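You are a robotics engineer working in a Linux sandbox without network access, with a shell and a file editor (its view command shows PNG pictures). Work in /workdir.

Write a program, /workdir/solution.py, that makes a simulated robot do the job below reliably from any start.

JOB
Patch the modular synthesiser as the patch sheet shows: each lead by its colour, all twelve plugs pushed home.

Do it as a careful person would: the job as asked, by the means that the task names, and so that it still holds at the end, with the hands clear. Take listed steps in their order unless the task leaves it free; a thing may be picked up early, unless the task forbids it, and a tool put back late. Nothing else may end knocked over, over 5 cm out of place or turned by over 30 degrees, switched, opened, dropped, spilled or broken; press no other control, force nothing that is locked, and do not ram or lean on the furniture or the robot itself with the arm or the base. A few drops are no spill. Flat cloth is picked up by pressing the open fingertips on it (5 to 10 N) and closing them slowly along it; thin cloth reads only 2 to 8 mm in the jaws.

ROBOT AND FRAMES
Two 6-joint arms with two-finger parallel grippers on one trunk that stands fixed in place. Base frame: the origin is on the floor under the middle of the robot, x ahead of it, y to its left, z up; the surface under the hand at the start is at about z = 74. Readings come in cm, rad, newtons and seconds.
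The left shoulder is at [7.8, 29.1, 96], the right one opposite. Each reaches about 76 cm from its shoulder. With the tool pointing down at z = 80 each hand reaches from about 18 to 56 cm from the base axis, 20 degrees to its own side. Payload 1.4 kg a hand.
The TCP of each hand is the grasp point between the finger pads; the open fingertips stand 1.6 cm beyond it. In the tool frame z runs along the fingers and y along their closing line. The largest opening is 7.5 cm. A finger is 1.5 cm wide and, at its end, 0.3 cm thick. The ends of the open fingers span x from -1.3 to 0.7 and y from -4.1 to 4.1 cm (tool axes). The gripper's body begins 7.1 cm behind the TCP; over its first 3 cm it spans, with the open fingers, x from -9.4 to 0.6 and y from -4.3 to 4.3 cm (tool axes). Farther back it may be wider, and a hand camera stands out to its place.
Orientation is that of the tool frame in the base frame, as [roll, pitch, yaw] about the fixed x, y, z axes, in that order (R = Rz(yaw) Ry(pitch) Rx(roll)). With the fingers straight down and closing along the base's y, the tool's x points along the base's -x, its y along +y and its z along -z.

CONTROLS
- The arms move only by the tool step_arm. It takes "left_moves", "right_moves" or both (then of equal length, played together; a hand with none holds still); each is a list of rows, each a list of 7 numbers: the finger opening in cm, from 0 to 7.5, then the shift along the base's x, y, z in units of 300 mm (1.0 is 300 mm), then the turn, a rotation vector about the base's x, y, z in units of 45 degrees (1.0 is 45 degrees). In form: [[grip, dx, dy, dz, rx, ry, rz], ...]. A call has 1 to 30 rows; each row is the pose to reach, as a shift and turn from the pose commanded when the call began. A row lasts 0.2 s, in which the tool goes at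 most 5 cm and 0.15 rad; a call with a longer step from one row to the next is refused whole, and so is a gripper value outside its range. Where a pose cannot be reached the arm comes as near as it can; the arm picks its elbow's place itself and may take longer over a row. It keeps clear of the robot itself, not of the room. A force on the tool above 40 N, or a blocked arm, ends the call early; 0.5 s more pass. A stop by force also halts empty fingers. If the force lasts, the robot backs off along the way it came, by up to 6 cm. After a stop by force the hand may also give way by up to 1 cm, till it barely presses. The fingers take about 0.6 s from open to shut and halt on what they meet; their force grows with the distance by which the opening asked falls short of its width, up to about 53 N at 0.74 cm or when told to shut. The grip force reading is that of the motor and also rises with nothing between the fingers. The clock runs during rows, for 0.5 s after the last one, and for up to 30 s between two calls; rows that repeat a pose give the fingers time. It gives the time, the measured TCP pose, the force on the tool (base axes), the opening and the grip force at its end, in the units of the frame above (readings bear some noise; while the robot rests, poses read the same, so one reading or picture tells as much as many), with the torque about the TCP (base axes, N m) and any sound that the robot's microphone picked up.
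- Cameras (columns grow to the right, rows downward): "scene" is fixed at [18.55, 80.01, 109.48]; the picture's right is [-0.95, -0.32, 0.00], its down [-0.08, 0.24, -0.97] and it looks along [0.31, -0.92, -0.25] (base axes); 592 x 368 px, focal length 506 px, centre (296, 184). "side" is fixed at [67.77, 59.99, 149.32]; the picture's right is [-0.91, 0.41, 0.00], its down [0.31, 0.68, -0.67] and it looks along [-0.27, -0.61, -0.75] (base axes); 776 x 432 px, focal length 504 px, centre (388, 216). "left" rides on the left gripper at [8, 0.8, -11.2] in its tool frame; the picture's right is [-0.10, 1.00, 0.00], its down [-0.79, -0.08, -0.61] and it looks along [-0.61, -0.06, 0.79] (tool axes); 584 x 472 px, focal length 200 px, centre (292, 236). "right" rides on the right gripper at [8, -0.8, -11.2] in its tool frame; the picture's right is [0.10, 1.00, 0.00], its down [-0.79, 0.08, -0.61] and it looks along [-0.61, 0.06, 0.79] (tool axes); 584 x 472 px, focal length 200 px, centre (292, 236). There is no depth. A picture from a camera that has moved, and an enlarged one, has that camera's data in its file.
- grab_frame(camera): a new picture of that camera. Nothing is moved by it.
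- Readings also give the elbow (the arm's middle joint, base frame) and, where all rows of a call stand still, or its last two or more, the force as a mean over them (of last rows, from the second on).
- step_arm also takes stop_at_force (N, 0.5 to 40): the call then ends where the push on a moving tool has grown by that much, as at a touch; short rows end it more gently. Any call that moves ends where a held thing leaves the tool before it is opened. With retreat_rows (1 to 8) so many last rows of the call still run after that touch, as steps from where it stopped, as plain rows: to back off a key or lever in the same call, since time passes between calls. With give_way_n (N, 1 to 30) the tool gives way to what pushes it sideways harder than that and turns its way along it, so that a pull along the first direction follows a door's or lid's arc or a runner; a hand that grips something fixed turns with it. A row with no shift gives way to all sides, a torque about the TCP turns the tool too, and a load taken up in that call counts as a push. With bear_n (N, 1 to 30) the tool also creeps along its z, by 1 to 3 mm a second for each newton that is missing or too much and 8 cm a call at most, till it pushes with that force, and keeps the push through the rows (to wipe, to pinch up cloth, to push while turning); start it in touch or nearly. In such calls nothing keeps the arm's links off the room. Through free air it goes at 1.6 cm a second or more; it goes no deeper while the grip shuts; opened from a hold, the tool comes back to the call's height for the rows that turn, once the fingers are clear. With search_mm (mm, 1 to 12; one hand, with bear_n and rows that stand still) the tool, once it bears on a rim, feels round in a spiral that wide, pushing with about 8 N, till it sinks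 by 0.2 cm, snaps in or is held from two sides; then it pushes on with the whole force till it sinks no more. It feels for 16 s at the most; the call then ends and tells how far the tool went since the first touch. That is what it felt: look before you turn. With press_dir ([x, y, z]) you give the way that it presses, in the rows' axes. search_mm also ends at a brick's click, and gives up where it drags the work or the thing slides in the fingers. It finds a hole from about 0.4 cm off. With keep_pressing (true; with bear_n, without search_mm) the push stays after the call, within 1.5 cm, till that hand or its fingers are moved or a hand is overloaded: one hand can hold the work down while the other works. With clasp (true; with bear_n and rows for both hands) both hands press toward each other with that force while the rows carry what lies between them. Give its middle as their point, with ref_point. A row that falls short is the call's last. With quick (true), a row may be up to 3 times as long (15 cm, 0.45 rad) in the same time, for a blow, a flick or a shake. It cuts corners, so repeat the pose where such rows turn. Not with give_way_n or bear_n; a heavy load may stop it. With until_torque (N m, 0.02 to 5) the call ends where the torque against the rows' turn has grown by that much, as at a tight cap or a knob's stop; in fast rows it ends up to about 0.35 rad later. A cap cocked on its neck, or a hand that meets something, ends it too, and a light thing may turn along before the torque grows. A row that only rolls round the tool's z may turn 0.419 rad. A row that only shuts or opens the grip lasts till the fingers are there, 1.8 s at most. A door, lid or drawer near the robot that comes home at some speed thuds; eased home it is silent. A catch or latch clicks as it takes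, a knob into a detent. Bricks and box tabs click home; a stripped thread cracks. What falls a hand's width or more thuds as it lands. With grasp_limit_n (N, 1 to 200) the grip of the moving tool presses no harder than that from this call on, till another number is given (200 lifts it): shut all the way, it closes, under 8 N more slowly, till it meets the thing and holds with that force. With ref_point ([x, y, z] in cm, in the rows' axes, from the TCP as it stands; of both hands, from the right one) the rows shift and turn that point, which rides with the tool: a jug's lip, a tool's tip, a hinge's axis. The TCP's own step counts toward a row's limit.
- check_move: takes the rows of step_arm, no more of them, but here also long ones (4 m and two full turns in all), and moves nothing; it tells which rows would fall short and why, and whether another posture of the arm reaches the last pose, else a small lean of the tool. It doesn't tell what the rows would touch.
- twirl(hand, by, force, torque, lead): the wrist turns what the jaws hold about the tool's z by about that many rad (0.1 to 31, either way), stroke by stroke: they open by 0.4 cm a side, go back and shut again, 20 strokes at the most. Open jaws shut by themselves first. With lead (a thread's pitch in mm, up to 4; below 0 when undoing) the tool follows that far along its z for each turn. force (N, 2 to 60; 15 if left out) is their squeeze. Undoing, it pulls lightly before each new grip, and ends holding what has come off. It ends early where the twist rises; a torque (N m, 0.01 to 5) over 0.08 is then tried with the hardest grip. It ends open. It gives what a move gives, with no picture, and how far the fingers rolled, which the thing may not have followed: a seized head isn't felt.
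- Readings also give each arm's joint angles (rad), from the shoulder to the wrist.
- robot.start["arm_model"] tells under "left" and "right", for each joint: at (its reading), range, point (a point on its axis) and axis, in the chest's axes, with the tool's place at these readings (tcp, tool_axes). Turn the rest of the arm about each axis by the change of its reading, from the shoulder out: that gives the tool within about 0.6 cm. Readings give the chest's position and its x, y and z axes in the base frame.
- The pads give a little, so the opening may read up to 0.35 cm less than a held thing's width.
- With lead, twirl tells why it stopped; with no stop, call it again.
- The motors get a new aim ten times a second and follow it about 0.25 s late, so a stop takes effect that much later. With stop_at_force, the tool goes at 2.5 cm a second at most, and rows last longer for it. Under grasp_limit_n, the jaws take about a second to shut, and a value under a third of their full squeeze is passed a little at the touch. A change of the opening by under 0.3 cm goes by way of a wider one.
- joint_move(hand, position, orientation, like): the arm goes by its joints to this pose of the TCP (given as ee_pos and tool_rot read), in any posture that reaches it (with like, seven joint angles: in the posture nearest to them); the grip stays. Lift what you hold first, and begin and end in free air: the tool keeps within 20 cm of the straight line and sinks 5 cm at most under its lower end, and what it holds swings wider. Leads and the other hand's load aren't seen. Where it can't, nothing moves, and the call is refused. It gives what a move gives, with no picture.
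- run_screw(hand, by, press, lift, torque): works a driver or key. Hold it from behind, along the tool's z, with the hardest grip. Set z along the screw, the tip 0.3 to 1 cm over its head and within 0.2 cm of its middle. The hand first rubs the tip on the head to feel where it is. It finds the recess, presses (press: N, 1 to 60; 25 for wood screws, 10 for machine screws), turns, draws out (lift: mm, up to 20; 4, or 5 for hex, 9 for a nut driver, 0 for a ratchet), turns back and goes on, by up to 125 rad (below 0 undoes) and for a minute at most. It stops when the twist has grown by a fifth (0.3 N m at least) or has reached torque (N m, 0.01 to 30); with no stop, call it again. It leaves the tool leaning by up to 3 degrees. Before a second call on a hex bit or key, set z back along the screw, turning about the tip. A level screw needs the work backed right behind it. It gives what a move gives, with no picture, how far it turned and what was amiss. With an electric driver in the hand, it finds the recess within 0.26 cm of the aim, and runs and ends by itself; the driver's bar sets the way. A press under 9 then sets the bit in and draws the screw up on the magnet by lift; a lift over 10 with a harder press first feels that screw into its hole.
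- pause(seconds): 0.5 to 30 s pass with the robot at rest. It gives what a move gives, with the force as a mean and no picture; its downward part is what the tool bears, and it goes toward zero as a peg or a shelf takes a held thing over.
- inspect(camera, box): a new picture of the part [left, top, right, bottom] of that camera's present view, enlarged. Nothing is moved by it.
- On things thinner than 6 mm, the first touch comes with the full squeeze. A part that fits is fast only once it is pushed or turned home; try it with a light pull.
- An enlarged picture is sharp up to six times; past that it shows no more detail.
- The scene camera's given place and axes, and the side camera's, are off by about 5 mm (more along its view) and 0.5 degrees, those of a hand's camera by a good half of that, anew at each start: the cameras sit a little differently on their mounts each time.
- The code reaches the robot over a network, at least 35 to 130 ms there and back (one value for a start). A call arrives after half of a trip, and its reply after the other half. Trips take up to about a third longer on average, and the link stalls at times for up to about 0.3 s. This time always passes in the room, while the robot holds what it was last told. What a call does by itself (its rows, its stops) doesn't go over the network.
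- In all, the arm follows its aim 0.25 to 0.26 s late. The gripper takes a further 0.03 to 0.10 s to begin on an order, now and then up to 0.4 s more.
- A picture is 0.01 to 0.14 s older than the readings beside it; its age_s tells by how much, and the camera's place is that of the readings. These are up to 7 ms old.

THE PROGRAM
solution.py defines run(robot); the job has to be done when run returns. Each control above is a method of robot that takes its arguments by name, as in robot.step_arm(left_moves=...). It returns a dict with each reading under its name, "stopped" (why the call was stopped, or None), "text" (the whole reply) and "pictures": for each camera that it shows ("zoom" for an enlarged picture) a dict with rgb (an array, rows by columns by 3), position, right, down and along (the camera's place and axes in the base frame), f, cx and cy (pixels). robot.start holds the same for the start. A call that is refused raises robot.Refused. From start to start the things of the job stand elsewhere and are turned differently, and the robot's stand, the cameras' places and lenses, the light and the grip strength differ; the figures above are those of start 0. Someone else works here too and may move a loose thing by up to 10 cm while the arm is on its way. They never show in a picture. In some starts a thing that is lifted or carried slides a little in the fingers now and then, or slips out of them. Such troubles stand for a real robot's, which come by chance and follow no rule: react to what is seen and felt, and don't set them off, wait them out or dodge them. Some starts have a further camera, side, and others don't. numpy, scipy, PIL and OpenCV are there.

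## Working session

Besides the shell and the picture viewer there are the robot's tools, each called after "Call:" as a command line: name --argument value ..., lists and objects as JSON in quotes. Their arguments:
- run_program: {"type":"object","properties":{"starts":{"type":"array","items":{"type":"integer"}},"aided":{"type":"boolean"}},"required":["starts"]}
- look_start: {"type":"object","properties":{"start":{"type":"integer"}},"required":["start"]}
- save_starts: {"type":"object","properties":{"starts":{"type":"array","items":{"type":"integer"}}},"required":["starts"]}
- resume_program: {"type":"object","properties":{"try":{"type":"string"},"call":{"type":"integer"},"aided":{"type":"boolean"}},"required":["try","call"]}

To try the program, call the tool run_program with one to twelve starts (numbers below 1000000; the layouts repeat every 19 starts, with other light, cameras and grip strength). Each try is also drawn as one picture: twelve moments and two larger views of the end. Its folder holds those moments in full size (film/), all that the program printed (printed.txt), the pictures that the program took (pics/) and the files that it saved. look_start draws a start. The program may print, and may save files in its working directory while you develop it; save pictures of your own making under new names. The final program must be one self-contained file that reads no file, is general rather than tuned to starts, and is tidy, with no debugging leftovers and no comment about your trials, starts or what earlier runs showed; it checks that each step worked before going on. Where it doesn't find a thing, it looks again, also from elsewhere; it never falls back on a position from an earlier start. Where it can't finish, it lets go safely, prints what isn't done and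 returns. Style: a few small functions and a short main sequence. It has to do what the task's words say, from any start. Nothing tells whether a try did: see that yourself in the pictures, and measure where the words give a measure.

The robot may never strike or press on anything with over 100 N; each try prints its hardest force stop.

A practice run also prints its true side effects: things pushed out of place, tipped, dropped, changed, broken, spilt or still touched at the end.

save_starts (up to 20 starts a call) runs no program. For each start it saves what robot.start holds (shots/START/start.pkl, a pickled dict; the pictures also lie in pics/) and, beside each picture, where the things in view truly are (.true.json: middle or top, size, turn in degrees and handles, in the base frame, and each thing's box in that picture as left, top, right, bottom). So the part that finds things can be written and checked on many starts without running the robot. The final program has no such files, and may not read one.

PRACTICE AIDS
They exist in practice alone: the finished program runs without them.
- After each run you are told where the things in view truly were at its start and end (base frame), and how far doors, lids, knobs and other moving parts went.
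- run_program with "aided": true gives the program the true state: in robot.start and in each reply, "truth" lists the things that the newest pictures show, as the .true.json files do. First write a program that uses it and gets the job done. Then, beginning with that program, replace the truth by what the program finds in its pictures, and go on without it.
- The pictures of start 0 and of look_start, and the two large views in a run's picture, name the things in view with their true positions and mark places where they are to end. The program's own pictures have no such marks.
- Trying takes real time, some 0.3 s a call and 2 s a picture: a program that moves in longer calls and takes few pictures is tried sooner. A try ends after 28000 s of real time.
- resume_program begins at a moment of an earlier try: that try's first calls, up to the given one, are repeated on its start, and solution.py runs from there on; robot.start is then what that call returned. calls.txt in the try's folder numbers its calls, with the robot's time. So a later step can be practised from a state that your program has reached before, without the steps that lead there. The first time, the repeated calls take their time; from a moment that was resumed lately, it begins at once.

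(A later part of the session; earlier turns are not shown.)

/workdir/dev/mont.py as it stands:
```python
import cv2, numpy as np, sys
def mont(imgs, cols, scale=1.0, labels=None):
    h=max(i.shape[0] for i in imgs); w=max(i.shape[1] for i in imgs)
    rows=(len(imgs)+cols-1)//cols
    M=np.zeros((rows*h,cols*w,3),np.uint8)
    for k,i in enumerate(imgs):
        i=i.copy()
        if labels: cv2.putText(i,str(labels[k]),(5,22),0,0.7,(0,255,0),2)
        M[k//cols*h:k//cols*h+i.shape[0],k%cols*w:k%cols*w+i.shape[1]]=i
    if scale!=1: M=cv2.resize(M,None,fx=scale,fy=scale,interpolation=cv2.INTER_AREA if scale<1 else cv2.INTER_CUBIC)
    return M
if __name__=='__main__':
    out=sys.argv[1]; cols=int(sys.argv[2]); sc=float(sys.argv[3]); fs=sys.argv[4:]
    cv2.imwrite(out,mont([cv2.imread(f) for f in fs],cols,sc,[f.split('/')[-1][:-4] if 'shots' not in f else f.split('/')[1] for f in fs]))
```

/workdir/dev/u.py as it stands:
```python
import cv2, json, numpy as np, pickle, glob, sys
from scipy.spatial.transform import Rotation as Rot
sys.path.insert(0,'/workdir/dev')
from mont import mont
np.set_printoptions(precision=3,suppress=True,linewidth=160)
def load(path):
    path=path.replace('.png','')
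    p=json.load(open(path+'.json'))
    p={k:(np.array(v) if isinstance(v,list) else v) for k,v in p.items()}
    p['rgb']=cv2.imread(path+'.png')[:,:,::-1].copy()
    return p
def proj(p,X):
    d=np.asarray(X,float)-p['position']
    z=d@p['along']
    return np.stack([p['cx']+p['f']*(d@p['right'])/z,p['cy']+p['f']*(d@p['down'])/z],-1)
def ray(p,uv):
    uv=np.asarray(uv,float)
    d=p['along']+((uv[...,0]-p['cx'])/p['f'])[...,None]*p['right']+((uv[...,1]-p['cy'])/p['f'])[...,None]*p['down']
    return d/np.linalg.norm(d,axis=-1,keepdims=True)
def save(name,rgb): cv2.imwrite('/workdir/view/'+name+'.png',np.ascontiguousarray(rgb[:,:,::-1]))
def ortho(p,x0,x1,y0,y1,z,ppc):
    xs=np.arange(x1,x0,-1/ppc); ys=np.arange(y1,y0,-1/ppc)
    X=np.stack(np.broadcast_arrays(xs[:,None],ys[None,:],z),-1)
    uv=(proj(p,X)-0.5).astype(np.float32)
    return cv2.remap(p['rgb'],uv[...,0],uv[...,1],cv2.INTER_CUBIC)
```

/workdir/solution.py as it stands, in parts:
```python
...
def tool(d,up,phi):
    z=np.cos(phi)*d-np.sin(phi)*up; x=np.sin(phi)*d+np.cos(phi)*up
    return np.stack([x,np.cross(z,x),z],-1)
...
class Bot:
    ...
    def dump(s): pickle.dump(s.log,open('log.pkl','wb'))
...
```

View /workdir/view/a.png

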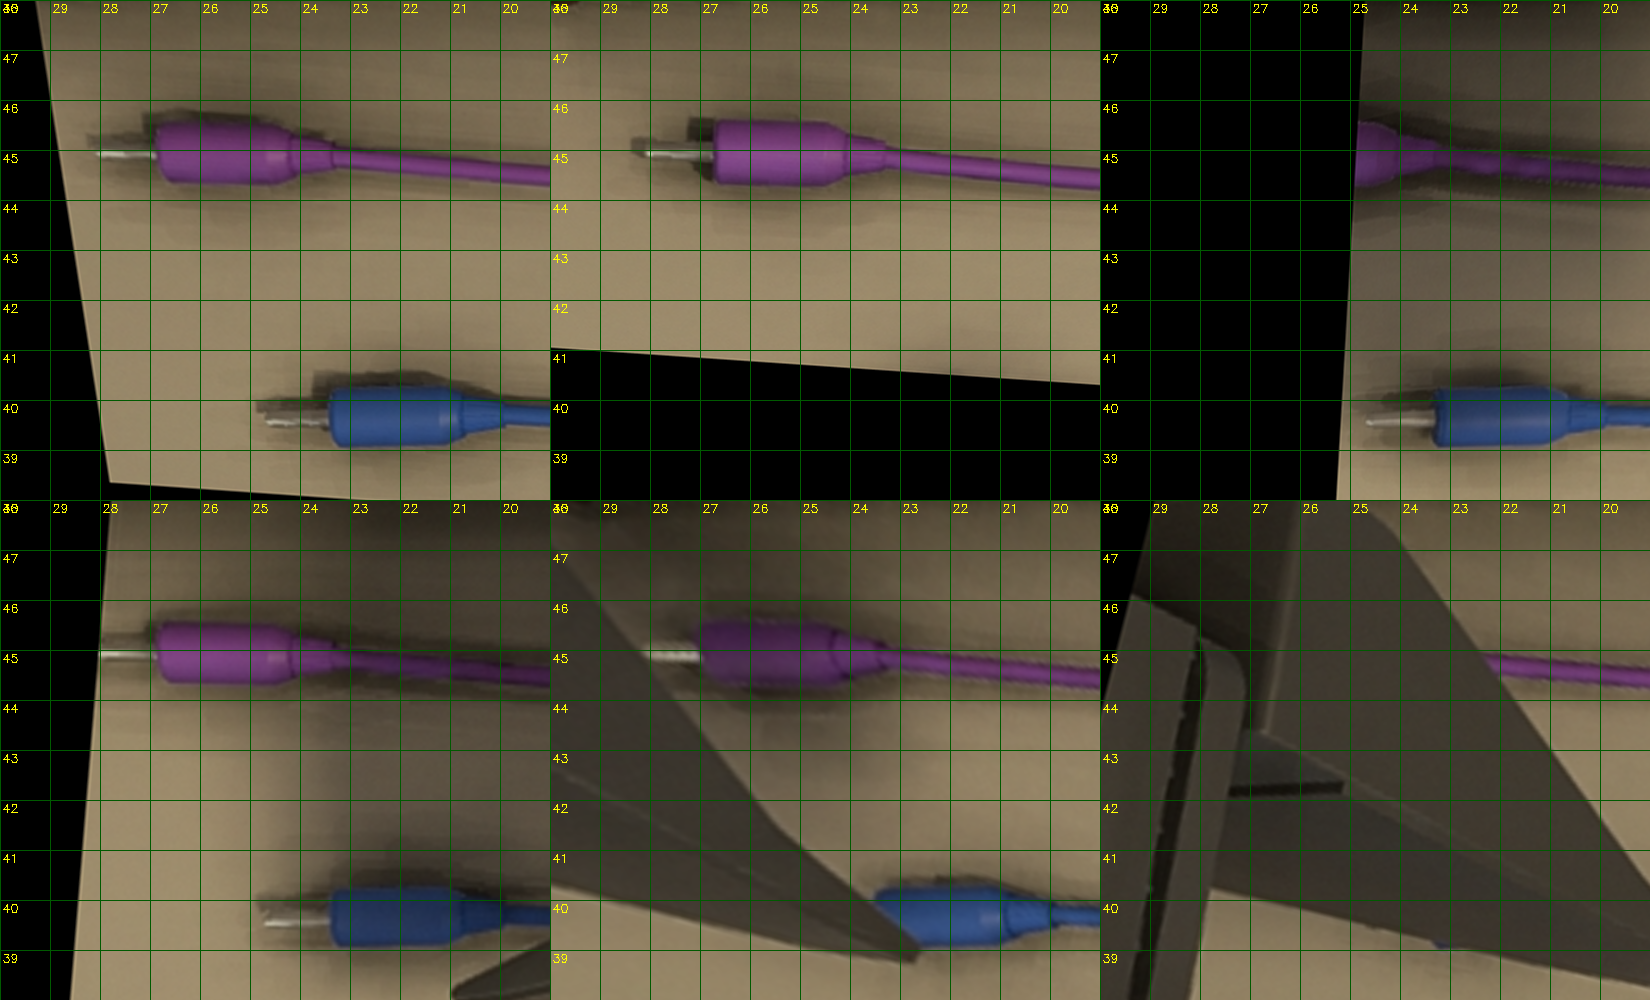

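```bash
cd /workdir; mkdir -p src; cat > src/a_geom.py <<'E'
"""Patch the modular synthesiser as its patch sheet shows.

Lengths are in cm. Work is planned in the synth frame: the origin lies on the panel in the middle of the rear row
of jacks, x points to the rear, y to the left and z up.
"""
from dataclasses import dataclass, replace

import cv2
import numpy as np
from scipy.spatial.transform import Rotation

X, Y, Z = np.eye(3)
HANDS = ("left", "right")

# The synthesiser.
MODULES = {"SEQ": ("CLOCK", "PITCH", "GATE"), "OSC": ("PITCH", "PULSE", "SINE"), "ENV": ("GATE", "PEAK", "OUT"),
           "LFO": ("RESET", "RAMP", "SINE"), "FILTER": ("IN", "OUT", "CUTOFF"), "AMP": ("IN", "OUT", "LEVEL")}
JACKS = {f"{module} {name}": np.array([x, 17.5 - 7 * m + y, 0.0])
         for m, (module, names) in enumerate(MODULES.items())
         for name, (x, y) in zip(names, ((0, 1.75), (0, -1.75), (-3.4, 0)))}
DARK_MODULES = (0, 3)
PANEL_FRONT, PANEL_REAR, CASE_END = -5.52, 7.93, 22.2
TABLE = -5.0
TABLE_HEIGHT = 74.0

# A plug: its radius by the distance behind its front face, and its pin.
PLUG_PROFILE = ((0, 2.2, 2.6, 3.4), (0.6, 0.6, 0.41, 0.27))
PLUG_RADIUS, PIN_LENGTH = 0.6, 1.4

# The arms.
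SHOULDERS = {"left": np.array([6.0, 30.0, 96.0]), "right": np.array([6.0, -30.0, 96.0])}
SHOULDER_OFFSET, UPPER_ARM, FOREARM, FOREARM_BEND, WRIST_LINK = 2.0, 26.4, 25.225, 0.2402, 7.4
WRIST_TO_TCP = np.array([4.4, 0.0, 16.63])
JOINT_LOW = np.array([-2.583, -1.536, 0.035, -1.536, -1.536, -2.059])
JOINT_HIGH = np.array([3.019, 2.059, 3.054, 1.536, 1.536, 2.059])


# ---------------------------------------------------------------- geometry

def norm(v):
    return np.linalg.norm(v, axis=-1)


def unit(v):
    return v / (norm(v)[..., None] + 1e-12)


def dot(a, b):
    return (a * b).sum(-1)


def heading(angle):
    return np.stack([np.cos(angle), np.sin(angle), 0 * angle], -1)


def turn(rotvec):
    return Rotation.from_rotvec(rotvec).as_matrix()


def rotvec(R):
    return Rotation.from_matrix(R).as_rotvec()


@dataclass
class Pose:
    """A position and three axes (the columns of R), or a stack of such."""
    p: np.ndarray
    R: np.ndarray

    def __matmul__(self, other):
        return Pose(self.p + (self.R @ other.p[..., None])[..., 0], self.R @ other.R)

    def __getitem__(self, index):
        return Pose(self.p[index], self.R[index])

    def inverse(self):
        back = np.swapaxes(self.R, -1, -2)
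        return Pose(-(back @ self.p[..., None])[..., 0], back)

    def outer(self, points):
        return points @ np.swapaxes(self.R, -1, -2) + self.p[..., None, :]

    def inner(self, points):
        return (points - self.p[..., None, :]) @ self.R

    def shifted(self, by):
        p = self.p + by
        return Pose(p, np.broadcast_to(self.R, p.shape + (3,)))

    def twisted(self, twist):
        """Turned about its own position by twist[:3], then shifted by twist[3:]."""
        return Pose(self.p + twist[..., 3:], turn(twist[..., :3]) @ self.R)

    def twist_to(self, other):
        return np.concatenate([rotvec(other.R @ np.swapaxes(self.R, -1, -2)), other.p - self.p], -1)


def joint_angles(hand, tool):
    """The joint angles for tool poses in the base frame, and how far these are from any limit (below 0: out of reach)."""
    x, y, z = np.moveaxis(tool.R, -1, 0)
    wrist = tool.p - tool.R @ WRIST_TO_TCP - SHOULDERS[hand]
    swing = np.arctan2(wrist[..., 1], wrist[..., 0])
    out, side = heading(swing), heading(swing + np.pi / 2)
    pitch = np.arctan2(dot(z, out), z[..., 2]) % (2 * np.pi)
    hinge = np.sin(pitch)[..., None] * Z - np.cos(pitch)[..., None] * out
    r = norm(wrist[..., :2]) - SHOULDER_OFFSET - WRIST_LINK * np.sin(pitch)
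    h = wrist[..., 2] - WRIST_LINK * np.cos(pitch)
    bend = np.arccos(np.clip((r * r + h * h - UPPER_ARM ** 2 - FOREARM ** 2) / (2 * UPPER_ARM * FOREARM), -1, 1))
    lift = np.arctan2(r, h) - np.arctan2(FOREARM * np.sin(bend), UPPER_ARM + FOREARM * np.cos(bend))
    q = np.stack([swing, lift, bend + FOREARM_BEND, pitch - lift - bend - FOREARM_BEND,
                  np.arcsin(np.clip(dot(z, side), -1, 1)), np.arctan2(dot(y, hinge), -dot(x, hinge))], -1)
    stretch = (UPPER_ARM + FOREARM - np.hypot(r, h)) / 10
    return q, np.minimum(np.minimum(q - JOINT_LOW, JOINT_HIGH - q).min(-1), stretch)


def arm_chain(hand, q):
    """For joint angles: a point on each joint's axis, each axis, and the tool's pose, in the base frame."""
    swing, lift, elbow, nod, yaw, roll = np.moveaxis(q[..., None], -2, 0)
    out, side = heading(swing[..., 0]), heading(swing[..., 0] + np.pi / 2)

    def link(pitch):
        return np.sin(pitch) * out + np.cos(pitch) * Z

    pitch = lift + elbow + nod
    steps = [SHOULDERS[hand] + 0 * out, SHOULDER_OFFSET * out, UPPER_ARM * link(lift),
             FOREARM * link(lift + elbow - FOREARM_BEND), WRIST_LINK * link(pitch), 0 * out]
    points = np.cumsum(np.stack(steps, -2), -2)
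    hinge = link(pitch - np.pi / 2)
    z = np.cos(yaw) * link(pitch) + np.sin(yaw) * side
    x = np.sin(roll) * np.cross(z, hinge) - np.cos(roll) * hinge
    R = np.stack([x, np.cross(z, x), z], -1)
    axes = np.stack([Z + 0 * out, side, side, side, hinge, z], -2)
    return points, axes, Pose(points[..., -1, :] + R @ WRIST_TO_TCP, R)


def tool_axes(pin, camera_side, angle):
    """Tool axes with which a plug pointing along `pin` lies in the jaws at `angle` from the fingers toward the camera."""
    z = np.cos(angle) * pin - np.sin(angle) * camera_side
    x = np.sin(angle) * pin + np.cos(angle) * camera_side
    return np.stack([x, np.cross(z, x), z], -1)

E
cat > src/b_pic.py <<'E'

# ---------------------------------------------------------------- pictures

@dataclass
class Picture:
    rgb: np.ndarray
    pose: Pose
    f: float
    centre: np.ndarray

    @staticmethod
    def of(data):
        axes = Rotation.from_matrix(np.stack([data["right"], data["down"], data["along"]], 1)).as_matrix()
        return Picture(np.asarray(data["rgb"]), Pose(np.array(data["position"], float), axes), data["f"],
                       np.array([data["cx"], data["cy"]]))

    @property
    def size(self):
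        return np.array(self.rgb.shape[1::-1])

    def pixels(self, points, pose=None):
        seen = (pose or self.pose).inner(points)
        return np.where(seen[..., 2:] > 1, self.centre + self.f * seen[..., :2] / np.maximum(seen[..., 2:], 1), -1e4)

    def shows(self, pixels, border=0):
        return ((pixels > border) & (pixels < self.size - border)).all(-1)

    def normals(self, points, tangents, outward):
        """The picture's unit normals to edges that run along `tangents`, on the side of `outward`."""
        here = self.pixels(points)
        normal = unit((self.pixels(points + 0.01 * tangents) - here)[:, ::-1] * [1, -1])
        return normal * np.sign(dot(self.pixels(points + 0.01 * outward) - here, normal))[:, None]


def sample(image, pixels):
    grid = (pixels.reshape(-1, pixels.shape[-2], 2) - 0.5).astype(np.float32)
    return cv2.remap(image, grid, None, cv2.INTER_LINEAR).reshape(pixels.shape[:-1] + image.shape[2:])


def blur(image, sigma):
    return cv2.GaussianBlur(image, (0, 0), sigma)


def nearest_rise(image, pixels, normals, reach):
    """Along each normal, the place of the nearest strong rise of the image, and the rise there."""
    steps = np.arange(-reach - 1, reach + 1.1, 0.5)
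    profile = sample(image, pixels[:, None] + steps[:, None] * normals[:, None])
    rise, steps = profile[:, 2:] - profile[:, :-2], steps[1:-1]
    best = np.clip(np.argmax(rise * np.exp(-0.22 * (steps / reach) ** 2), 1), 1, len(steps) - 2)
    before, peak, after = (rise[np.arange(len(best)), best + k] for k in (-1, 0, 1))
    is_peak = (peak >= before) & (peak >= after)
    offset = steps[best] + is_peak * 0.25 * (before - after) / np.minimum(before - 2 * peak + after, -1e-6)
    return pixels + offset[:, None] * normals, np.maximum(peak, 0) * is_peak


def robust_fit(errors, x, prior, weights, tolerance):
    """Minimise errors(x), in pixels, with a Gaussian prior about 0; gives x, its covariance and the errors."""
    for _ in range(4):
        e = errors(x + np.vstack([0 * x, 1e-4 * np.eye(len(x))]))
        slope, e = (e[1:] - e[0]).T / 1e-4, e[0]
        w = 4 * weights / (1 + (e / tolerance) ** 2)
        covariance = np.linalg.inv(slope.T @ (slope * w[:, None]) + np.linalg.inv(prior))
        x = x - covariance @ (slope.T @ (w * e) + np.linalg.solve(prior, x))
    return x, covariance, e


def random_search(score, prior, blurs):
    """The offset with the best score(offsets, blur), sought among ever closer samples of a Gaussian prior."""
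    rng, x, spread = np.random.default_rng(0), np.zeros(len(prior)), prior
    for k, sigma in enumerate(blurs):
        samples = rng.multivariate_normal(x, spread, 500 if k else 2000)
        best = samples[np.argsort(-score(samples, sigma))[:25]]
        x = best[:8 if k else 1].mean(0)
        spread = 0.7 * (best - x).T @ (best - x) / len(best) + 0.2 * spread
    return x


# ---------------------------------------------------------------- seeing the panel

def panel_edges():
    """Points on the panel's edges, the direction to the brighter side of each, and its weight (1 for printed circles)."""
    edges = []

    def circle(x, y, radius, sign, count):
        edges.extend([*(np.array([x, y, 0]) + radius * e), *(sign * e), 1.0]
                     for e in heading(np.arange(count) * 2 * np.pi / count))

    for m in range(len(MODULES)):
        y, sign = 17.5 - 7 * m, -1 if m in DARK_MODULES else 1
        for x, dy in ((0, 1.75), (0, -1.75), (-3.4, 0)):
            circle(x, y + dy, 0.22, 1, 8)
            circle(x, y + dy, 0.53, sign, 12)
        for x, dy in ((7.5, 2.71), (7.5, -2.71), (-5.085, 2.71), (-5.085, -2.71)):
            circle(x, y + dy, 0.225, sign, 6)
        if sign > 0:
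            edges.extend([PANEL_FRONT, y + dy, 0, *X, 0.7] for dy in np.arange(-3, 3.1, 0.5))
            edges.extend([PANEL_REAR, y + dy, 0, *-X, 0.2] for dy in np.arange(-3, 3.1, 0.5))
    for y, sign in ((14, -1), (0, 1), (-7, -1), (-21, 1)):
        edges.extend([x, y, 0, *(sign * Y), 0.7] for x in np.arange(-5.2, 7.8, 0.4))
    edges = np.array(edges)
    return edges[:, :3], edges[:, 3:6], edges[:, 6]


def locate_camera(picture, prior):
    """The twist that corrects the picture's pose so that the panel's edges fit, with its covariance; or None."""
    points, brighter, weights = panel_edges()
    keep = picture.shows(picture.pixels(points), 4)
    if keep.sum() < 60:
        return None
    points, brighter, weights = points[keep], brighter[keep], weights[keep]
    normals = picture.normals(points, np.cross(brighter, Z), brighter)
    grey = np.log(picture.rgb.astype(np.float32).mean(2) + 25)

    def pixels(twists):
        return picture.pixels(points, picture.pose.twisted(twists))

    def score(twists, sigma):
        slope = np.dstack(np.gradient(blur(grey, sigma))[::-1]) * np.float32(2.5 * sigma)
        return dot(sample(slope / (norm(slope)[..., None] + 0.25), pixels(twists)), normals) @ weights

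    doubt = np.median(pixels(np.random.default_rng(0).multivariate_normal(np.zeros(6), prior, 30)).std(0))
    twist = random_search(score, prior, np.geomspace(max(1.5, doubt / 5), 1.2, 9 if doubt > 6 else 4))
    smooth = blur(grey, 0.8)
    for reach in (5, 3, 2, 2):
        found, rise = nearest_rise(smooth, pixels(twist), normals, reach)
        usable = (rise > 0.03) & picture.shows(found, 4)
        twist, covariance, errors = robust_fit(lambda t: dot(pixels(t) - found, normals), twist, 4 * prior,
                                               usable * weights * np.minimum(rise / 0.1, 1), reach / 4)
    fitting = usable & (abs(errors) < 0.8)
    circles = weights == 1
    note('panel', int(fitting[circles].sum()), int(circles.sum()), int(fitting[~circles].sum()), int((~circles).sum()), 'doubt %.1f' % doubt, np.degrees(twist[:3]), twist[3:])  # DEV
    if fitting[circles].sum() < max(30, 0.25 * circles.sum()):
        return None
    return twist, covariance

E
cat > src/c_arm.py <<'E'

# ---------------------------------------------------------------- the arms

class Trouble(Exception):
    """A step did not work."""


class Arm:
    """One arm, moved in the synth frame.

    The motors' readings are off by joint offsets, sag and a shift, and the camera sits askew on its mount. A Kalman
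    filter learns these from each picture of the panel; its last six values are what is left, and fade as the arm moves.
    """
    PRIOR = np.array([0.04] * 6 + [0.002] * 3 + [0.01] + [1.2] * 3 + [0.006] * 3 + [0.25] * 3 + [0.004] * 3 + [0.12] * 3)

    def __init__(self, rig, hand):
        self.rig, self.hand = rig, hand
        self.opening = 7.5
        self.lens = Picture.of(rig.robot.start["pictures"][hand])
        self.mount = self.reading().inverse() @ self.lens.pose
        self.errors, self.doubt = np.zeros(len(self.PRIOR)), np.diag(self.PRIOR ** 2)

    def reading(self):
        state = self.rig.state
        return Pose(np.array(state[f"{self.hand}_ee_pos"]),
                    Rotation.from_euler("xyz", state[f"{self.hand}_tool_rot"]).as_matrix())

    def error_slopes(self, read, of_camera=False):
        """How each error twists the tool, or its camera, at the pose read (in the base frame)."""
        points, axes, _ = arm_chain(self.hand, joint_angles(self.hand, read)[0])
        at = (read @ self.mount).p if of_camera else read.p
        joints = np.hstack([axes, np.cross(axes, at - points)]).T
        masses = ((1.4, points[1:3].mean(0), 2), (1.0, points[2:4].mean(0), 3), (0.9, points[4], 4), (0.7, read.p - 7 * read.R[:, 2], 6))
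        torques = [sum(0.098 * kg * axes[j] @ np.cross(Z, centre - points[j]) for kg, centre, link in masses if link > j)
                   for j in range(1, 5)]
        rest = np.eye(6)
        rest[3:, :3] = np.cross(np.eye(3), at - read.p).T
        return np.hstack([joints, joints[:, 1:5] * torques, np.eye(6)[:, 3:], np.kron(np.eye(2), read.R) * of_camera, rest])

    def pose(self, of_camera=False):
        """The true pose of the tool, or of its camera, in the synth frame."""
        read = self.reading()
        seeming = read @ self.mount if of_camera else read
        return self.rig.synth.inverse() @ seeming.twisted(self.error_slopes(read, of_camera) @ self.errors)

    def as_read(self, tool, near=None):
        """What the motors read when the tool truly is at these poses (all close to the pose `near`)."""
        true = self.rig.synth @ (near or tool)
        twist = self.error_slopes(true) @ self.errors
        twist = self.error_slopes(true.twisted(-twist)) @ self.errors
        return (self.rig.synth @ tool).twisted(-twist)

    def camera_pose(self):
        return self.pose(of_camera=True)

    def learn(self, picture):
        """Correct the picture's pose, and the arm's errors, by the panel in it. Tells whether the panel was seen."""
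        slopes = np.kron(np.eye(2), self.rig.synth.R.T) @ self.error_slopes(self.reading(), of_camera=True)
        prior = slopes @ self.doubt @ slopes.T + np.diag([0.002] * 3 + [0.05] * 3) ** 2
        found = locate_camera(picture, prior)
        if found:
            gain = self.doubt @ slopes.T @ np.linalg.inv(slopes @ self.doubt @ slopes.T + 4 * found[1] + 1e-8 * np.eye(6))
            self.errors += gain @ found[0]
            self.doubt -= gain @ slopes @ self.doubt
            self.doubt = (self.doubt + self.doubt.T) / 2
            picture.pose = self.camera_pose()
        return bool(found)

    def look(self, at=None, radius=None, learn=True):
        picture = self.rig.photograph(self.hand, replace(self.lens, pose=self.camera_pose()), at, radius)
        picture.located = learn and self.learn(picture)
        keep(self.hand, picture, self)  # DEV
        return picture

    def run_rows(self, twists, openings=None, **options):
        """Play rows, given as twists of the pose read; tells why the call was stopped, if it was."""
        openings = np.broadcast_to(self.opening if openings is None else openings, len(twists))
        rows = np.column_stack([openings, twists[:, 3:] / 30, twists[:, :3] / (np.pi / 4)])
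        before = self.reading()
        self.rig.state = self.rig.robot.step_arm(**{f"{self.hand}_moves": rows.tolist()}, **options)
        self.opening = float(openings[-1])
        moved = before.twist_to(self.reading())
        fade = np.ones(len(self.PRIOR))
        fade[-6:] = np.exp(-norm(moved[:3]) / 0.8 - norm(moved[3:]) / 20 - 0.01)
        self.errors *= fade
        self.doubt = self.doubt * np.outer(fade, fade) + np.diag((1 - fade ** 2) * self.PRIOR ** 2)
        if self.rig.state["stopped"]: note('STOP', self.rig.state["stopped"])  # DEV
        return self.rig.state["stopped"]

    def follow(self, path, speed=3.0, **options):
        """Go through poses (as read) from where the tool is, at `speed` cm a row at most."""
        start = self.reading()
        path = Pose(np.vstack([start.p[None], path.p]), np.vstack([start.R[None], path.R]))
        steps = path[:-1].twist_to(path[1:])
        times = np.r_[0, np.cumsum(np.maximum(norm(steps[:, :3]) / 0.13, norm(steps[:, 3:]) / speed) + 1e-6)]
        rows = np.linspace(0, times[-1], int(np.ceil(times[-1])) + 1)[1:]
        leg = np.clip(np.searchsorted(times, rows) - 1, 0, len(steps) - 1)
        poses = path[leg].twisted(steps[leg] * ((rows - times[leg]) / np.diff(times)[leg])[:, None])
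        for first in range(0, len(rows), 20):
            stopped = self.run_rows(start.twist_to(poses[first:first + 20]), **options)
            if stopped:
                return stopped
            start = poses[min(first + 19, len(rows) - 1)]
        return None

    def move(self, goal, speed=3.0, **options):
        """Go straight to a pose."""
        return self.follow(self.as_read(goal)[None], speed, **options)

    def settle(self, goal, tolerance=0.1, tries=4):
        """Go to a nearby pose and correct until the tool rests within `tolerance` of it."""
        for _ in range(tries):
            miss = self.pose().twist_to(goal)
            if norm(miss[3:]) < tolerance and norm(miss[:3]) < 0.015:
                break
            self.move(goal, 1.5)
        note('settle', self.pose().twist_to(goal)[3:], np.degrees(self.pose().twist_to(goal)[:3]))  # DEV

    def set_opening(self, opening, **options):
        self.run_rows(np.zeros((2, 6)), opening, **options)
        return self.rig.state[f"{self.hand}_gripper_width"]


class Rig:
    """The robot, its last readings and the synth's pose in the base frame."""

    def __init__(self, robot):
        self.robot, self.state = robot, robot.start
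        self.synth = Pose(np.zeros(3), np.eye(3))
        self.arms = [Arm(self, hand) for hand in HANDS]

    def photograph(self, camera, view, at=None, radius=None):
        """A picture from a camera whose whole `view` is known, enlarged to show `radius` around the point `at`."""
        if at is None:
            data = self.robot.grab_frame(camera=camera)["pictures"][camera]
        else:
            share = np.clip(radius * view.f / norm(at - view.pose.p) / view.size.min(), 1 / 12, 1 / 2)
            half = share * view.size
            middle = np.clip(view.pixels(at[None])[0], half, view.size - half)
            data = self.robot.inspect(camera=camera, box=[int(round(v)) for v in (*(middle - half), *(middle + half))])
            data = data["pictures"]["zoom"]
        return replace(Picture.of(data), pose=view.pose)

E
cat > src/dev.py <<'E'

import pickle, time as _time
np.set_printoptions(precision=2, suppress=True, linewidth=170)
LOG = []; RIG = []
def note(*a):
    print('%6.1f' % (RIG[0].state['clock'] if RIG else 0), *a, flush=True)
def keep(cam, picture, arm=None, tag=''):
    n = len(LOG); LOG.append(1)
    d = dict(cam=cam, tag=tag, rgb=cv2.imencode('.png', picture.rgb)[1], p=picture.pose.p, R=picture.pose.R, f=picture.f, centre=picture.centre, located=getattr(picture, 'located', None))
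    if arm: d.update(tool=(arm.pose().p, arm.pose().R), read=(arm.reading().p, arm.reading().R), opening=arm.opening, errors=arm.errors.copy(), doubt=arm.doubt.copy())
    if RIG: d.update(synth=(RIG[0].synth.p, RIG[0].synth.R), clock=RIG[0].state['clock'])
    with open('log.pkl', 'ab') as f: pickle.dump(d, f)
    note('pic', n, cam, tag)
def watch(rig, cam, at, radius, tag=''):
    if cam not in rig.robot.start['pictures']: return
    v = Picture.of(rig.robot.start['pictures'][cam]); v.pose = rig.synth.inverse() @ v.pose
    keep(cam, rig.photograph(cam, v, np.array(at, float), radius), tag=tag)
def truth(rig, colour=None):
    T = rig.state.get('truth') or []
    return [(t['name'][:-5], rig.synth.inner(np.array([t['centre']]))[0], t['yaw'], t['tilt']) for t in T if 'plug' in t['name'] and (colour is None or colour in t['name'])]
E
cat > dev/e3.py <<'E'
def st(arm,tag):
    s=arm.rig.state; h=arm.hand
    note(tag,'tool',arm.pose().p,'F',s[h+'_ft_force'],'w',s[h+'_gripper_width'],s[h+'_finger_force'],[ (k,v) for k,v in s.items() if not k.startswith(('left_','right_','chest','clock','text','pictures','truth','stopped','left j','right j'))])
def run(robot):
    rig=Rig(robot); RIG.append(rig); rig.synth=Pose(np.array([54.05,8.0,79.]),turn(0.012*Z)); L,Rr=rig.arms; r=np.radians
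    L.set_opening(2.4)
    L.move(Pose(np.array([-12,7,14.]),tool_axes(-X,Z,r(90)))); L.look()
    L.move(Pose(np.array([-4,10,10.]),tool_axes(-Z,-X,r(55)))); L.look()
    phi=r(60); c=rig.synth.inner(np.array([[33.0,17.6,74.6]]))[0]; d=heading(r(90.3)); F=c+1.0*d
    d_t=np.array([np.sin(phi),0,np.cos(phi)]); u_t=np.array([np.cos(phi),0,-np.sin(phi)])
    F_t=np.array([.7,0,1.6])+.4*d_t-.1*u_t
    R=tool_axes(d,Z,phi); G=Pose(F-R@F_t,R)
    L.move(G.shifted(12*Z)); L.move(G.shifted(3*Z)); L.look(); L.settle(G.shifted(2*Z)); L.look(F,2.5,False)
    L.settle(G); st(L,'down'); L.look(F,2.5,False); watch(rig,'scene',F,5); watch(rig,'side',F,5)
    L.set_opening(0); st(L,'shut'); L.look(F,2.5,False)
    L.move(G.shifted(10*Z)); st(L,'up'); L.look(L.pose().outer(F_t[None])[0],2.5,False); watch(rig,'scene',F+10*Z,8)
    J=JACKS['SEQ PITCH']; R=tool_axes(-Z,-X,phi); I=Pose(J-R@F_t,R)
    L.move(I.shifted(9*Z-3*X)); L.move(I.shifted(6*Z)); L.look(); L.look(L.pose().outer(F_t[None])[0],2.5,False); watch(rig,'side',J,22); watch(rig,'scene',J+4*Z,5)
    L.settle(I.shifted(3*Z)); L.look(J,5);L.settle(I.shifted(2*Z)); L.look(J+Z,2.5,False); watch(rig,'scene',J+2*Z,4); st(L,'hover'); note(truth(rig,'red'))
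    L.move(I.shifted(0.8*Z),0.3,stop_at_force=6); st(L,'touch'); L.look(J+Z,2.5,False); watch(rig,'scene',J+2*Z,4)
    L.run_rows(np.zeros((5,6)),bear_n=15,search_mm=4,press_dir=[0,0,-1]); st(L,'search'); print(rig.state['text'][-900:]); L.look(J+Z,2.5,False); watch(rig,'scene',J+2*Z,4)
    L.set_opening(2.2); st(L,'open'); watch(rig,'scene',J+2*Z,4)
    L.move(L.pose().shifted(-4*X+1*Z));L.move(L.pose().shifted(-8*X+8*Z)); L.look(); watch(rig,'side',J,22); watch(rig,'scene',J+2*Z,4);  watch(rig,'scene',J,22); note(truth(rig,'red'))
E
cat > dev/b.sh <<'E'
#!/bin/bash
# build an experiment: library + dev helpers + experiment
cd /workdir; cat src/[a-y]_*.py src/dev.py "$@" > solution.py; python3 -m py_compile solution.py
E
chmod +x dev/b.sh; dev/b.sh dev/e3.py
cat > dev/sh.py <<'E'
#!/usr/bin/env python3
# sh.py run [idx...]  montage of logged pictures
import sys; sys.path.insert(0,'/workdir/dev')
from u import *
def readlog(run):
    L=[]
    with open(glob.glob(f'/workdir/runs/{run}*/log.pkl')[-1],'rb') as f:
        while True:
            try: L.append(pickle.load(f))
            except EOFError: break
    return L
def img(e): return cv2.imdecode(e['rgb'],1)
if __name__=='__main__':
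    L=readlog(sys.argv[1]); idx=[]
    for a in sys.argv[2:]:
        if '-' in a: x,y=a.split('-'); idx+=range(int(x),min(len(L),int(y)+1))
        else: idx.append(int(a))
    idx=idx or range(len(L)); n=len(idx); cols=min(n,3 if n<=6 else 4 if n<=12 else 5 if n<=20 else 6 if n<=30 else 8)
    ims=[img(L[i]) for i in idx]; ims=[cv2.resize(i,None,fx=584/i.shape[1],fy=584/i.shape[1],interpolation=cv2.INTER_AREA) for i in ims]
    ims=[(255*(i/255.)**0.75).astype(np.uint8) for i in ims]
    save('a',mont(ims,cols,min(1,1700/584/cols),[f"{i} {L[i]['tag']}" for i in idx]))
E
python3 - <<'E'
import sys; sys.path.insert(0,'/workdir')
from solution import *
rng=np.random.default_rng(0); q=rng.uniform([-1,0,.4,-1,-1,-2],[1,1,2,1,1,2],(5,6))
print(joint_angles('left',arm_chain('left',q)[2])[0]-q)
E
```

```text
[[-0.    0.   -0.    6.28 -0.   -3.3 ]
 [-0.    0.    0.    0.    0.    3.98]
 [ 0.   -0.   -0.    0.    0.   -0.33]
 [ 0.    0.   -0.    0.    0.   -1.18]
 [ 0.   -0.    0.   -0.    0.   -1.2 ]]
```

```bash
cd /workdir; sed -i 's/x = np.sin(roll) \* np.cross(z, hinge) - np.cos(roll) \* hinge/x = np.sin(roll) * np.cross(hinge, z) - np.cos(roll) * hinge/' src/a_geom.py; dev/b.sh dev/e3.py; python3 - <<'E'
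import sys; sys.path.insert(0,'/workdir')
from solution import *
rng=np.random.default_rng(0); q=rng.uniform([-1,0,.4,-1,-1,-2],[1,1,2,1,1,2],(5,6))
print(joint_angles('left',arm_chain('left',q)[2])[0]-q)
E
```

```text
[[-0.    0.   -0.    6.28 -0.    0.  ]
 [-0.    0.    0.    0.    0.    0.  ]
 [-0.   -0.   -0.    0.    0.    0.  ]
 [-0.    0.   -0.    0.    0.    0.  ]
 [ 0.   -0.    0.   -0.    0.    0.  ]]
```

Call:
run_program --starts '[0]' --aided true

```text
start 0: the program ran to its end; ended at 49 s after 56 calls; force stops 0; side effects: none; picture: runs/006_start0/film.png
truly, at the start (base frame, cm): red patch lead middle [33.1, 4.4, 74.3]; red plug middle [33.0, 17.6, 74.6], turned 1.0 degrees; red plug middle [33.1, -8.8, 74.6], turned 180.0 degrees; yellow patch lead middle [36.3, -0.7, 74.3]; yellow plug middle [37.4, 15.4, 74.6], turned 176.0 degrees; yellow plug middle [35.4, -16.9, 74.6], turned -3.0 degrees; blue patch lead middle [39.9, 3.8, 74.3]; blue plug middle [39.6, 22.0, 74.6], turned -179.0 degrees; blue plug middle [40.4, -14.4, 74.6], turned 2.0 degrees; green patch lead middle [70.3, 8.0, 74.3]; green plug middle [70.2, 22.2, 74.6], turned 0.0 degrees; green plug middle [70.2, -6.2, 74.6], turned 180.0 degrees; purple patch lead middle [44.5, 6.1, 74.3]; purple plug middle [44.9, 25.3, 74.6], turned 177.0 degrees; purple plug middle [44.1, -13.0, 74.6], turned 0.0 degrees; orange patch lead middle [65.2, 2.6, 74.3]
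truly, at the end (base frame, cm): red patch lead middle [52.8, 16.7, 83.6]; red plug middle [53.9, 23.8, 80.5], turned 11.0 degrees; red plug middle [46.8, 13.0, 76.0], turned 146.0 degrees; yellow patch lead middle [36.5, -0.7, 74.3]; yellow plug middle [37.4, 15.5, 74.6], turned 177.0 degrees; yellow plug middle [35.3, -16.9, 74.6], turned -1.0 degrees; blue patch lead middle [40.5, 3.8, 74.3]; blue plug middle [39.7, 21.9, 74.6], turned -174.0 degrees; blue plug middle [40.4, -14.4, 74.6], turned 2.0 degrees; green patch lead middle [70.3, 8.0, 74.3]; green plug middle [70.2, 22.2, 74.6], turned 0.0 degrees; green plug middle [70.2, -6.2, 74.6], turned 180.0 degrees; purple patch lead middle [45.3, 6.1, 74.3]; purple plug middle [45.0, 25.1, 74.6], turned -174.0 degrees; purple plug middle [44.1, -13.0, 74.6], turned 0.0 degrees; orange patch lead middle [65.2, 2.6, 74.3]
cene 
  18.2 pic 6 side 
  19.6 shut tool [-20.93   9.11  -2.99] F [-1.2, 0.3, 4.1] w 1.06 52.9 []
  19.6 pic 7 left 
  21.1 up tool [-20.42   8.71   5.05] F [-0.5, -1.0, -2.0] w 1.06 53.2 []
  21.1 pic 8 left 
  21.1 pic 9 scene 
  26.0 panel 176 313 72 149 doubt 3.2 [ 0.19  0.22 -0.14] [0.12 0.02 0.1 ]
  26.0 pic 10 left 
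  26.0 pic 11 left 
  26.0 pic 12 side 
  26.0 pic 13 scene 
  30.0 settle [ 0.08 -0.01  0.11] [ 0.22 -0.1   0.05]
  30.0 panel 60 119 14 50 doubt 5.8 [ 0.09 -0.18  0.3 ] [ 0.07 -0.06 -0.1 ]
  30.0 pic 14 left 
  33.4 settle [ 0.1  -0.08  0.25] [-0.14 -0.21 -0.  ]
  33.4 pic 15 left 
  33.4 pic 16 scene 
  33.4 hover tool [-1.23 15.83  3.55] F [-0.3, 0.1, -1.0] w 1.06 53.0 []
  33.4 [('red', array([-0.06, 15.9 ,  2.8 ]), 13.0, 0), ('red', array([-7.19,  5.29, -3.  ]), 161.0, 36)]
  35.0 touch tool [-1.23 15.73  2.97] F [-2.0, -0.1, 0.3] w 1.06 52.6 []
  35.0 pic 17 left 
  35.0 pic 18 scene 
  44.6 STOP stopped in row 5 (left hand): it sank and bears again, or is held from two sides; the commanded pose is now the measured one
  44.6 search tool [-1.39 15.73  2.15] F [-2.2, 0.4, 1.7] w 1.06 53.3 [('the left tool went since the first touch', [-0.19, 0.03, -0.23])]
 [-7.05, 0.58, 8.58]
left_moment: [0.02, 0.11, -0.01]
left_gripper_width: 1.06
left_finger_force: 53.3
left_joint angles: [0.187, 0.541, 0.0, 2.416, -0.993, 1.728, 0.065]
left_elbow: [21.35, 27.05, 118.43]
right_ee_pos: [28.16, -43.56, 97.82]
right_tool_rot: [-3.13, 0.002, 3.131]
right_ft_force: [0.9, 0.6, -0.5]
right_mean force: [0.14, -0.08, -0.07]
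right_moment: [-0.02, -0.04, 0.0]
right_gripper_width: 7.49
right_finger_force: 0.1
right_joint angles: [-0.468, 0.093, 0.0, 1.737, 1.306, 1.581, -0.457]
right_elbow: [9.8, -32.06, 122.32]
left joints allow a turn about the tool's z of: [2.094, -1.92]
the left tool went since the first touch: [-0.19, 0.03, -0.23]
chest position: [-0.01, 0.01, 95.99]
chest axes: [[1.0, 0.0, 0.0001], [0.0, 1.0, 0.0], [-0.0001, 0.0, 1.0]]
stopped in row 5 (left hand): it sank and bears again, or is held from two sides; the commanded pose is now the measured one
  44.6 pic 19 left 
  44.6 pic 20 scene 
  46.0 open tool [-1.41 15.72  2.12] F [-0.5, -0.3, -0.6] w 2.19 0.1 []
  46.0 pic 21 scene 
  48.5 panel 250 489 149 213 doubt 2.6 [-0.17 -0.12 -0.21] [0.26 0.22 0.35]
  48.5 pic 22 left 
  48.5 pic 23 side 
  48.5 pic 24 scene 
  48.5 pic 25 scene 
  48.5 [('red', array([ 0.04, 15.8 ,  1.5 ]), 11.0, 0), ('red', array([-7.19,  5.09, -3.  ]), 146.0, 36)]
```

```bash
cd /workdir; head -18 runs/006_start0/printed.txt; python3 dev/sh.py 006 4-25
```

```text
   2.8 panel 284 504 156 236 doubt 16.9 [1.76 2.62 1.95] [ 0.65 -0.35  0.52]
   2.8 pic 0 left 
   5.6 panel 304 446 104 193 doubt 5.9 [-0.2   0.8  -0.78] [-0.05  0.01 -0.51]
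   5.6 pic 1 left 
  11.1 panel 92 111 20 53 doubt 6.7 [0.08 0.21 0.63] [ 0.28  0.09 -0.01]
  11.1 pic 2 left 
  14.8 settle [ 0.12 -0.06  0.09] [-0.28 -0.19  0.15]
  14.8 pic 3 left 
  18.2 settle [ 0.22 -0.24 -0.25] [-0.85 -0.52 -0.23]
  18.2 down tool [-21.15   9.29  -3.02] F [-2.7, 2.1, 4.1] w 2.33 0.1 []
  18.2 pic 4 left 
  18.2 pic 5 scene 
  18.2 pic 6 side 
  19.6 shut tool [-20.93   9.11  -2.99] F [-1.2, 0.3, 4.1] w 1.06 52.9 []
  19.6 pic 7 left 
  21.1 up tool [-20.42   8.71   5.05] F [-0.5, -1.0, -2.0] w 1.06 53.2 []
  21.1 pic 8 left 
  21.1 pic 9 scene 
```

View /workdir/view/a.png

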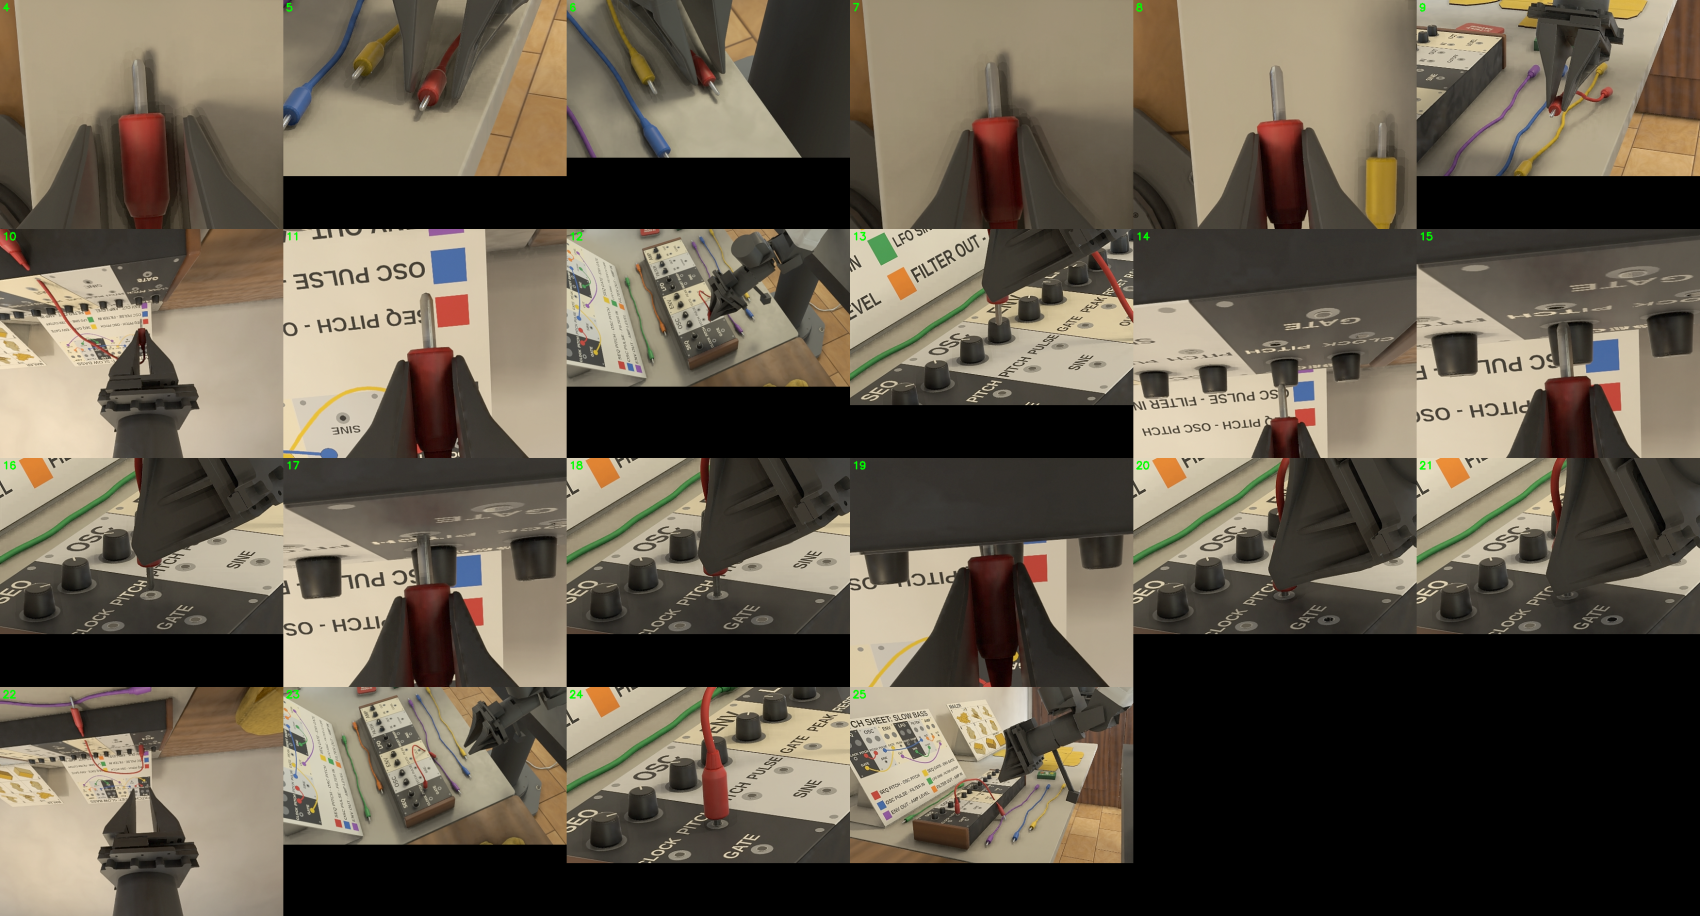

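```bash
cd /workdir; python3 dev/sh.py 006 23 25 22 19 20 24; cat runs/006_start0/calls.txt | tail -22 | tr '\n' ';'; grep -A12 "search tool" runs/006_start0/printed.txt | head -3
```

```text
35 30.0 s step_arm;36 30.1 s inspect;37 30.9 s step_arm;38 31.7 s step_arm;39 32.5 s step_arm;40 33.4 s step_arm;41 33.5 s inspect;42 33.6 s inspect;43 35.0 s step_arm;44 35.0 s inspect;45 35.1 s inspect;46 44.6 s step_arm;47 44.7 s inspect;48 44.8 s inspect;49 46.0 s step_arm;50 46.1 s inspect;51 47.1 s step_arm;52 48.5 s step_arm;53 48.5 s grab_frame;54 48.9 s inspect;55 49.0 s inspect;56 49.1 s inspect;  44.6 search tool [-1.39 15.73  2.15] F [-2.2, 0.4, 1.7] w 1.06 53.3 [('the left tool went since the first touch', [-0.19, 0.03, -0.23])]
 [-7.05, 0.58, 8.58]
left_moment: [0.02, 0.11, -0.01]
```

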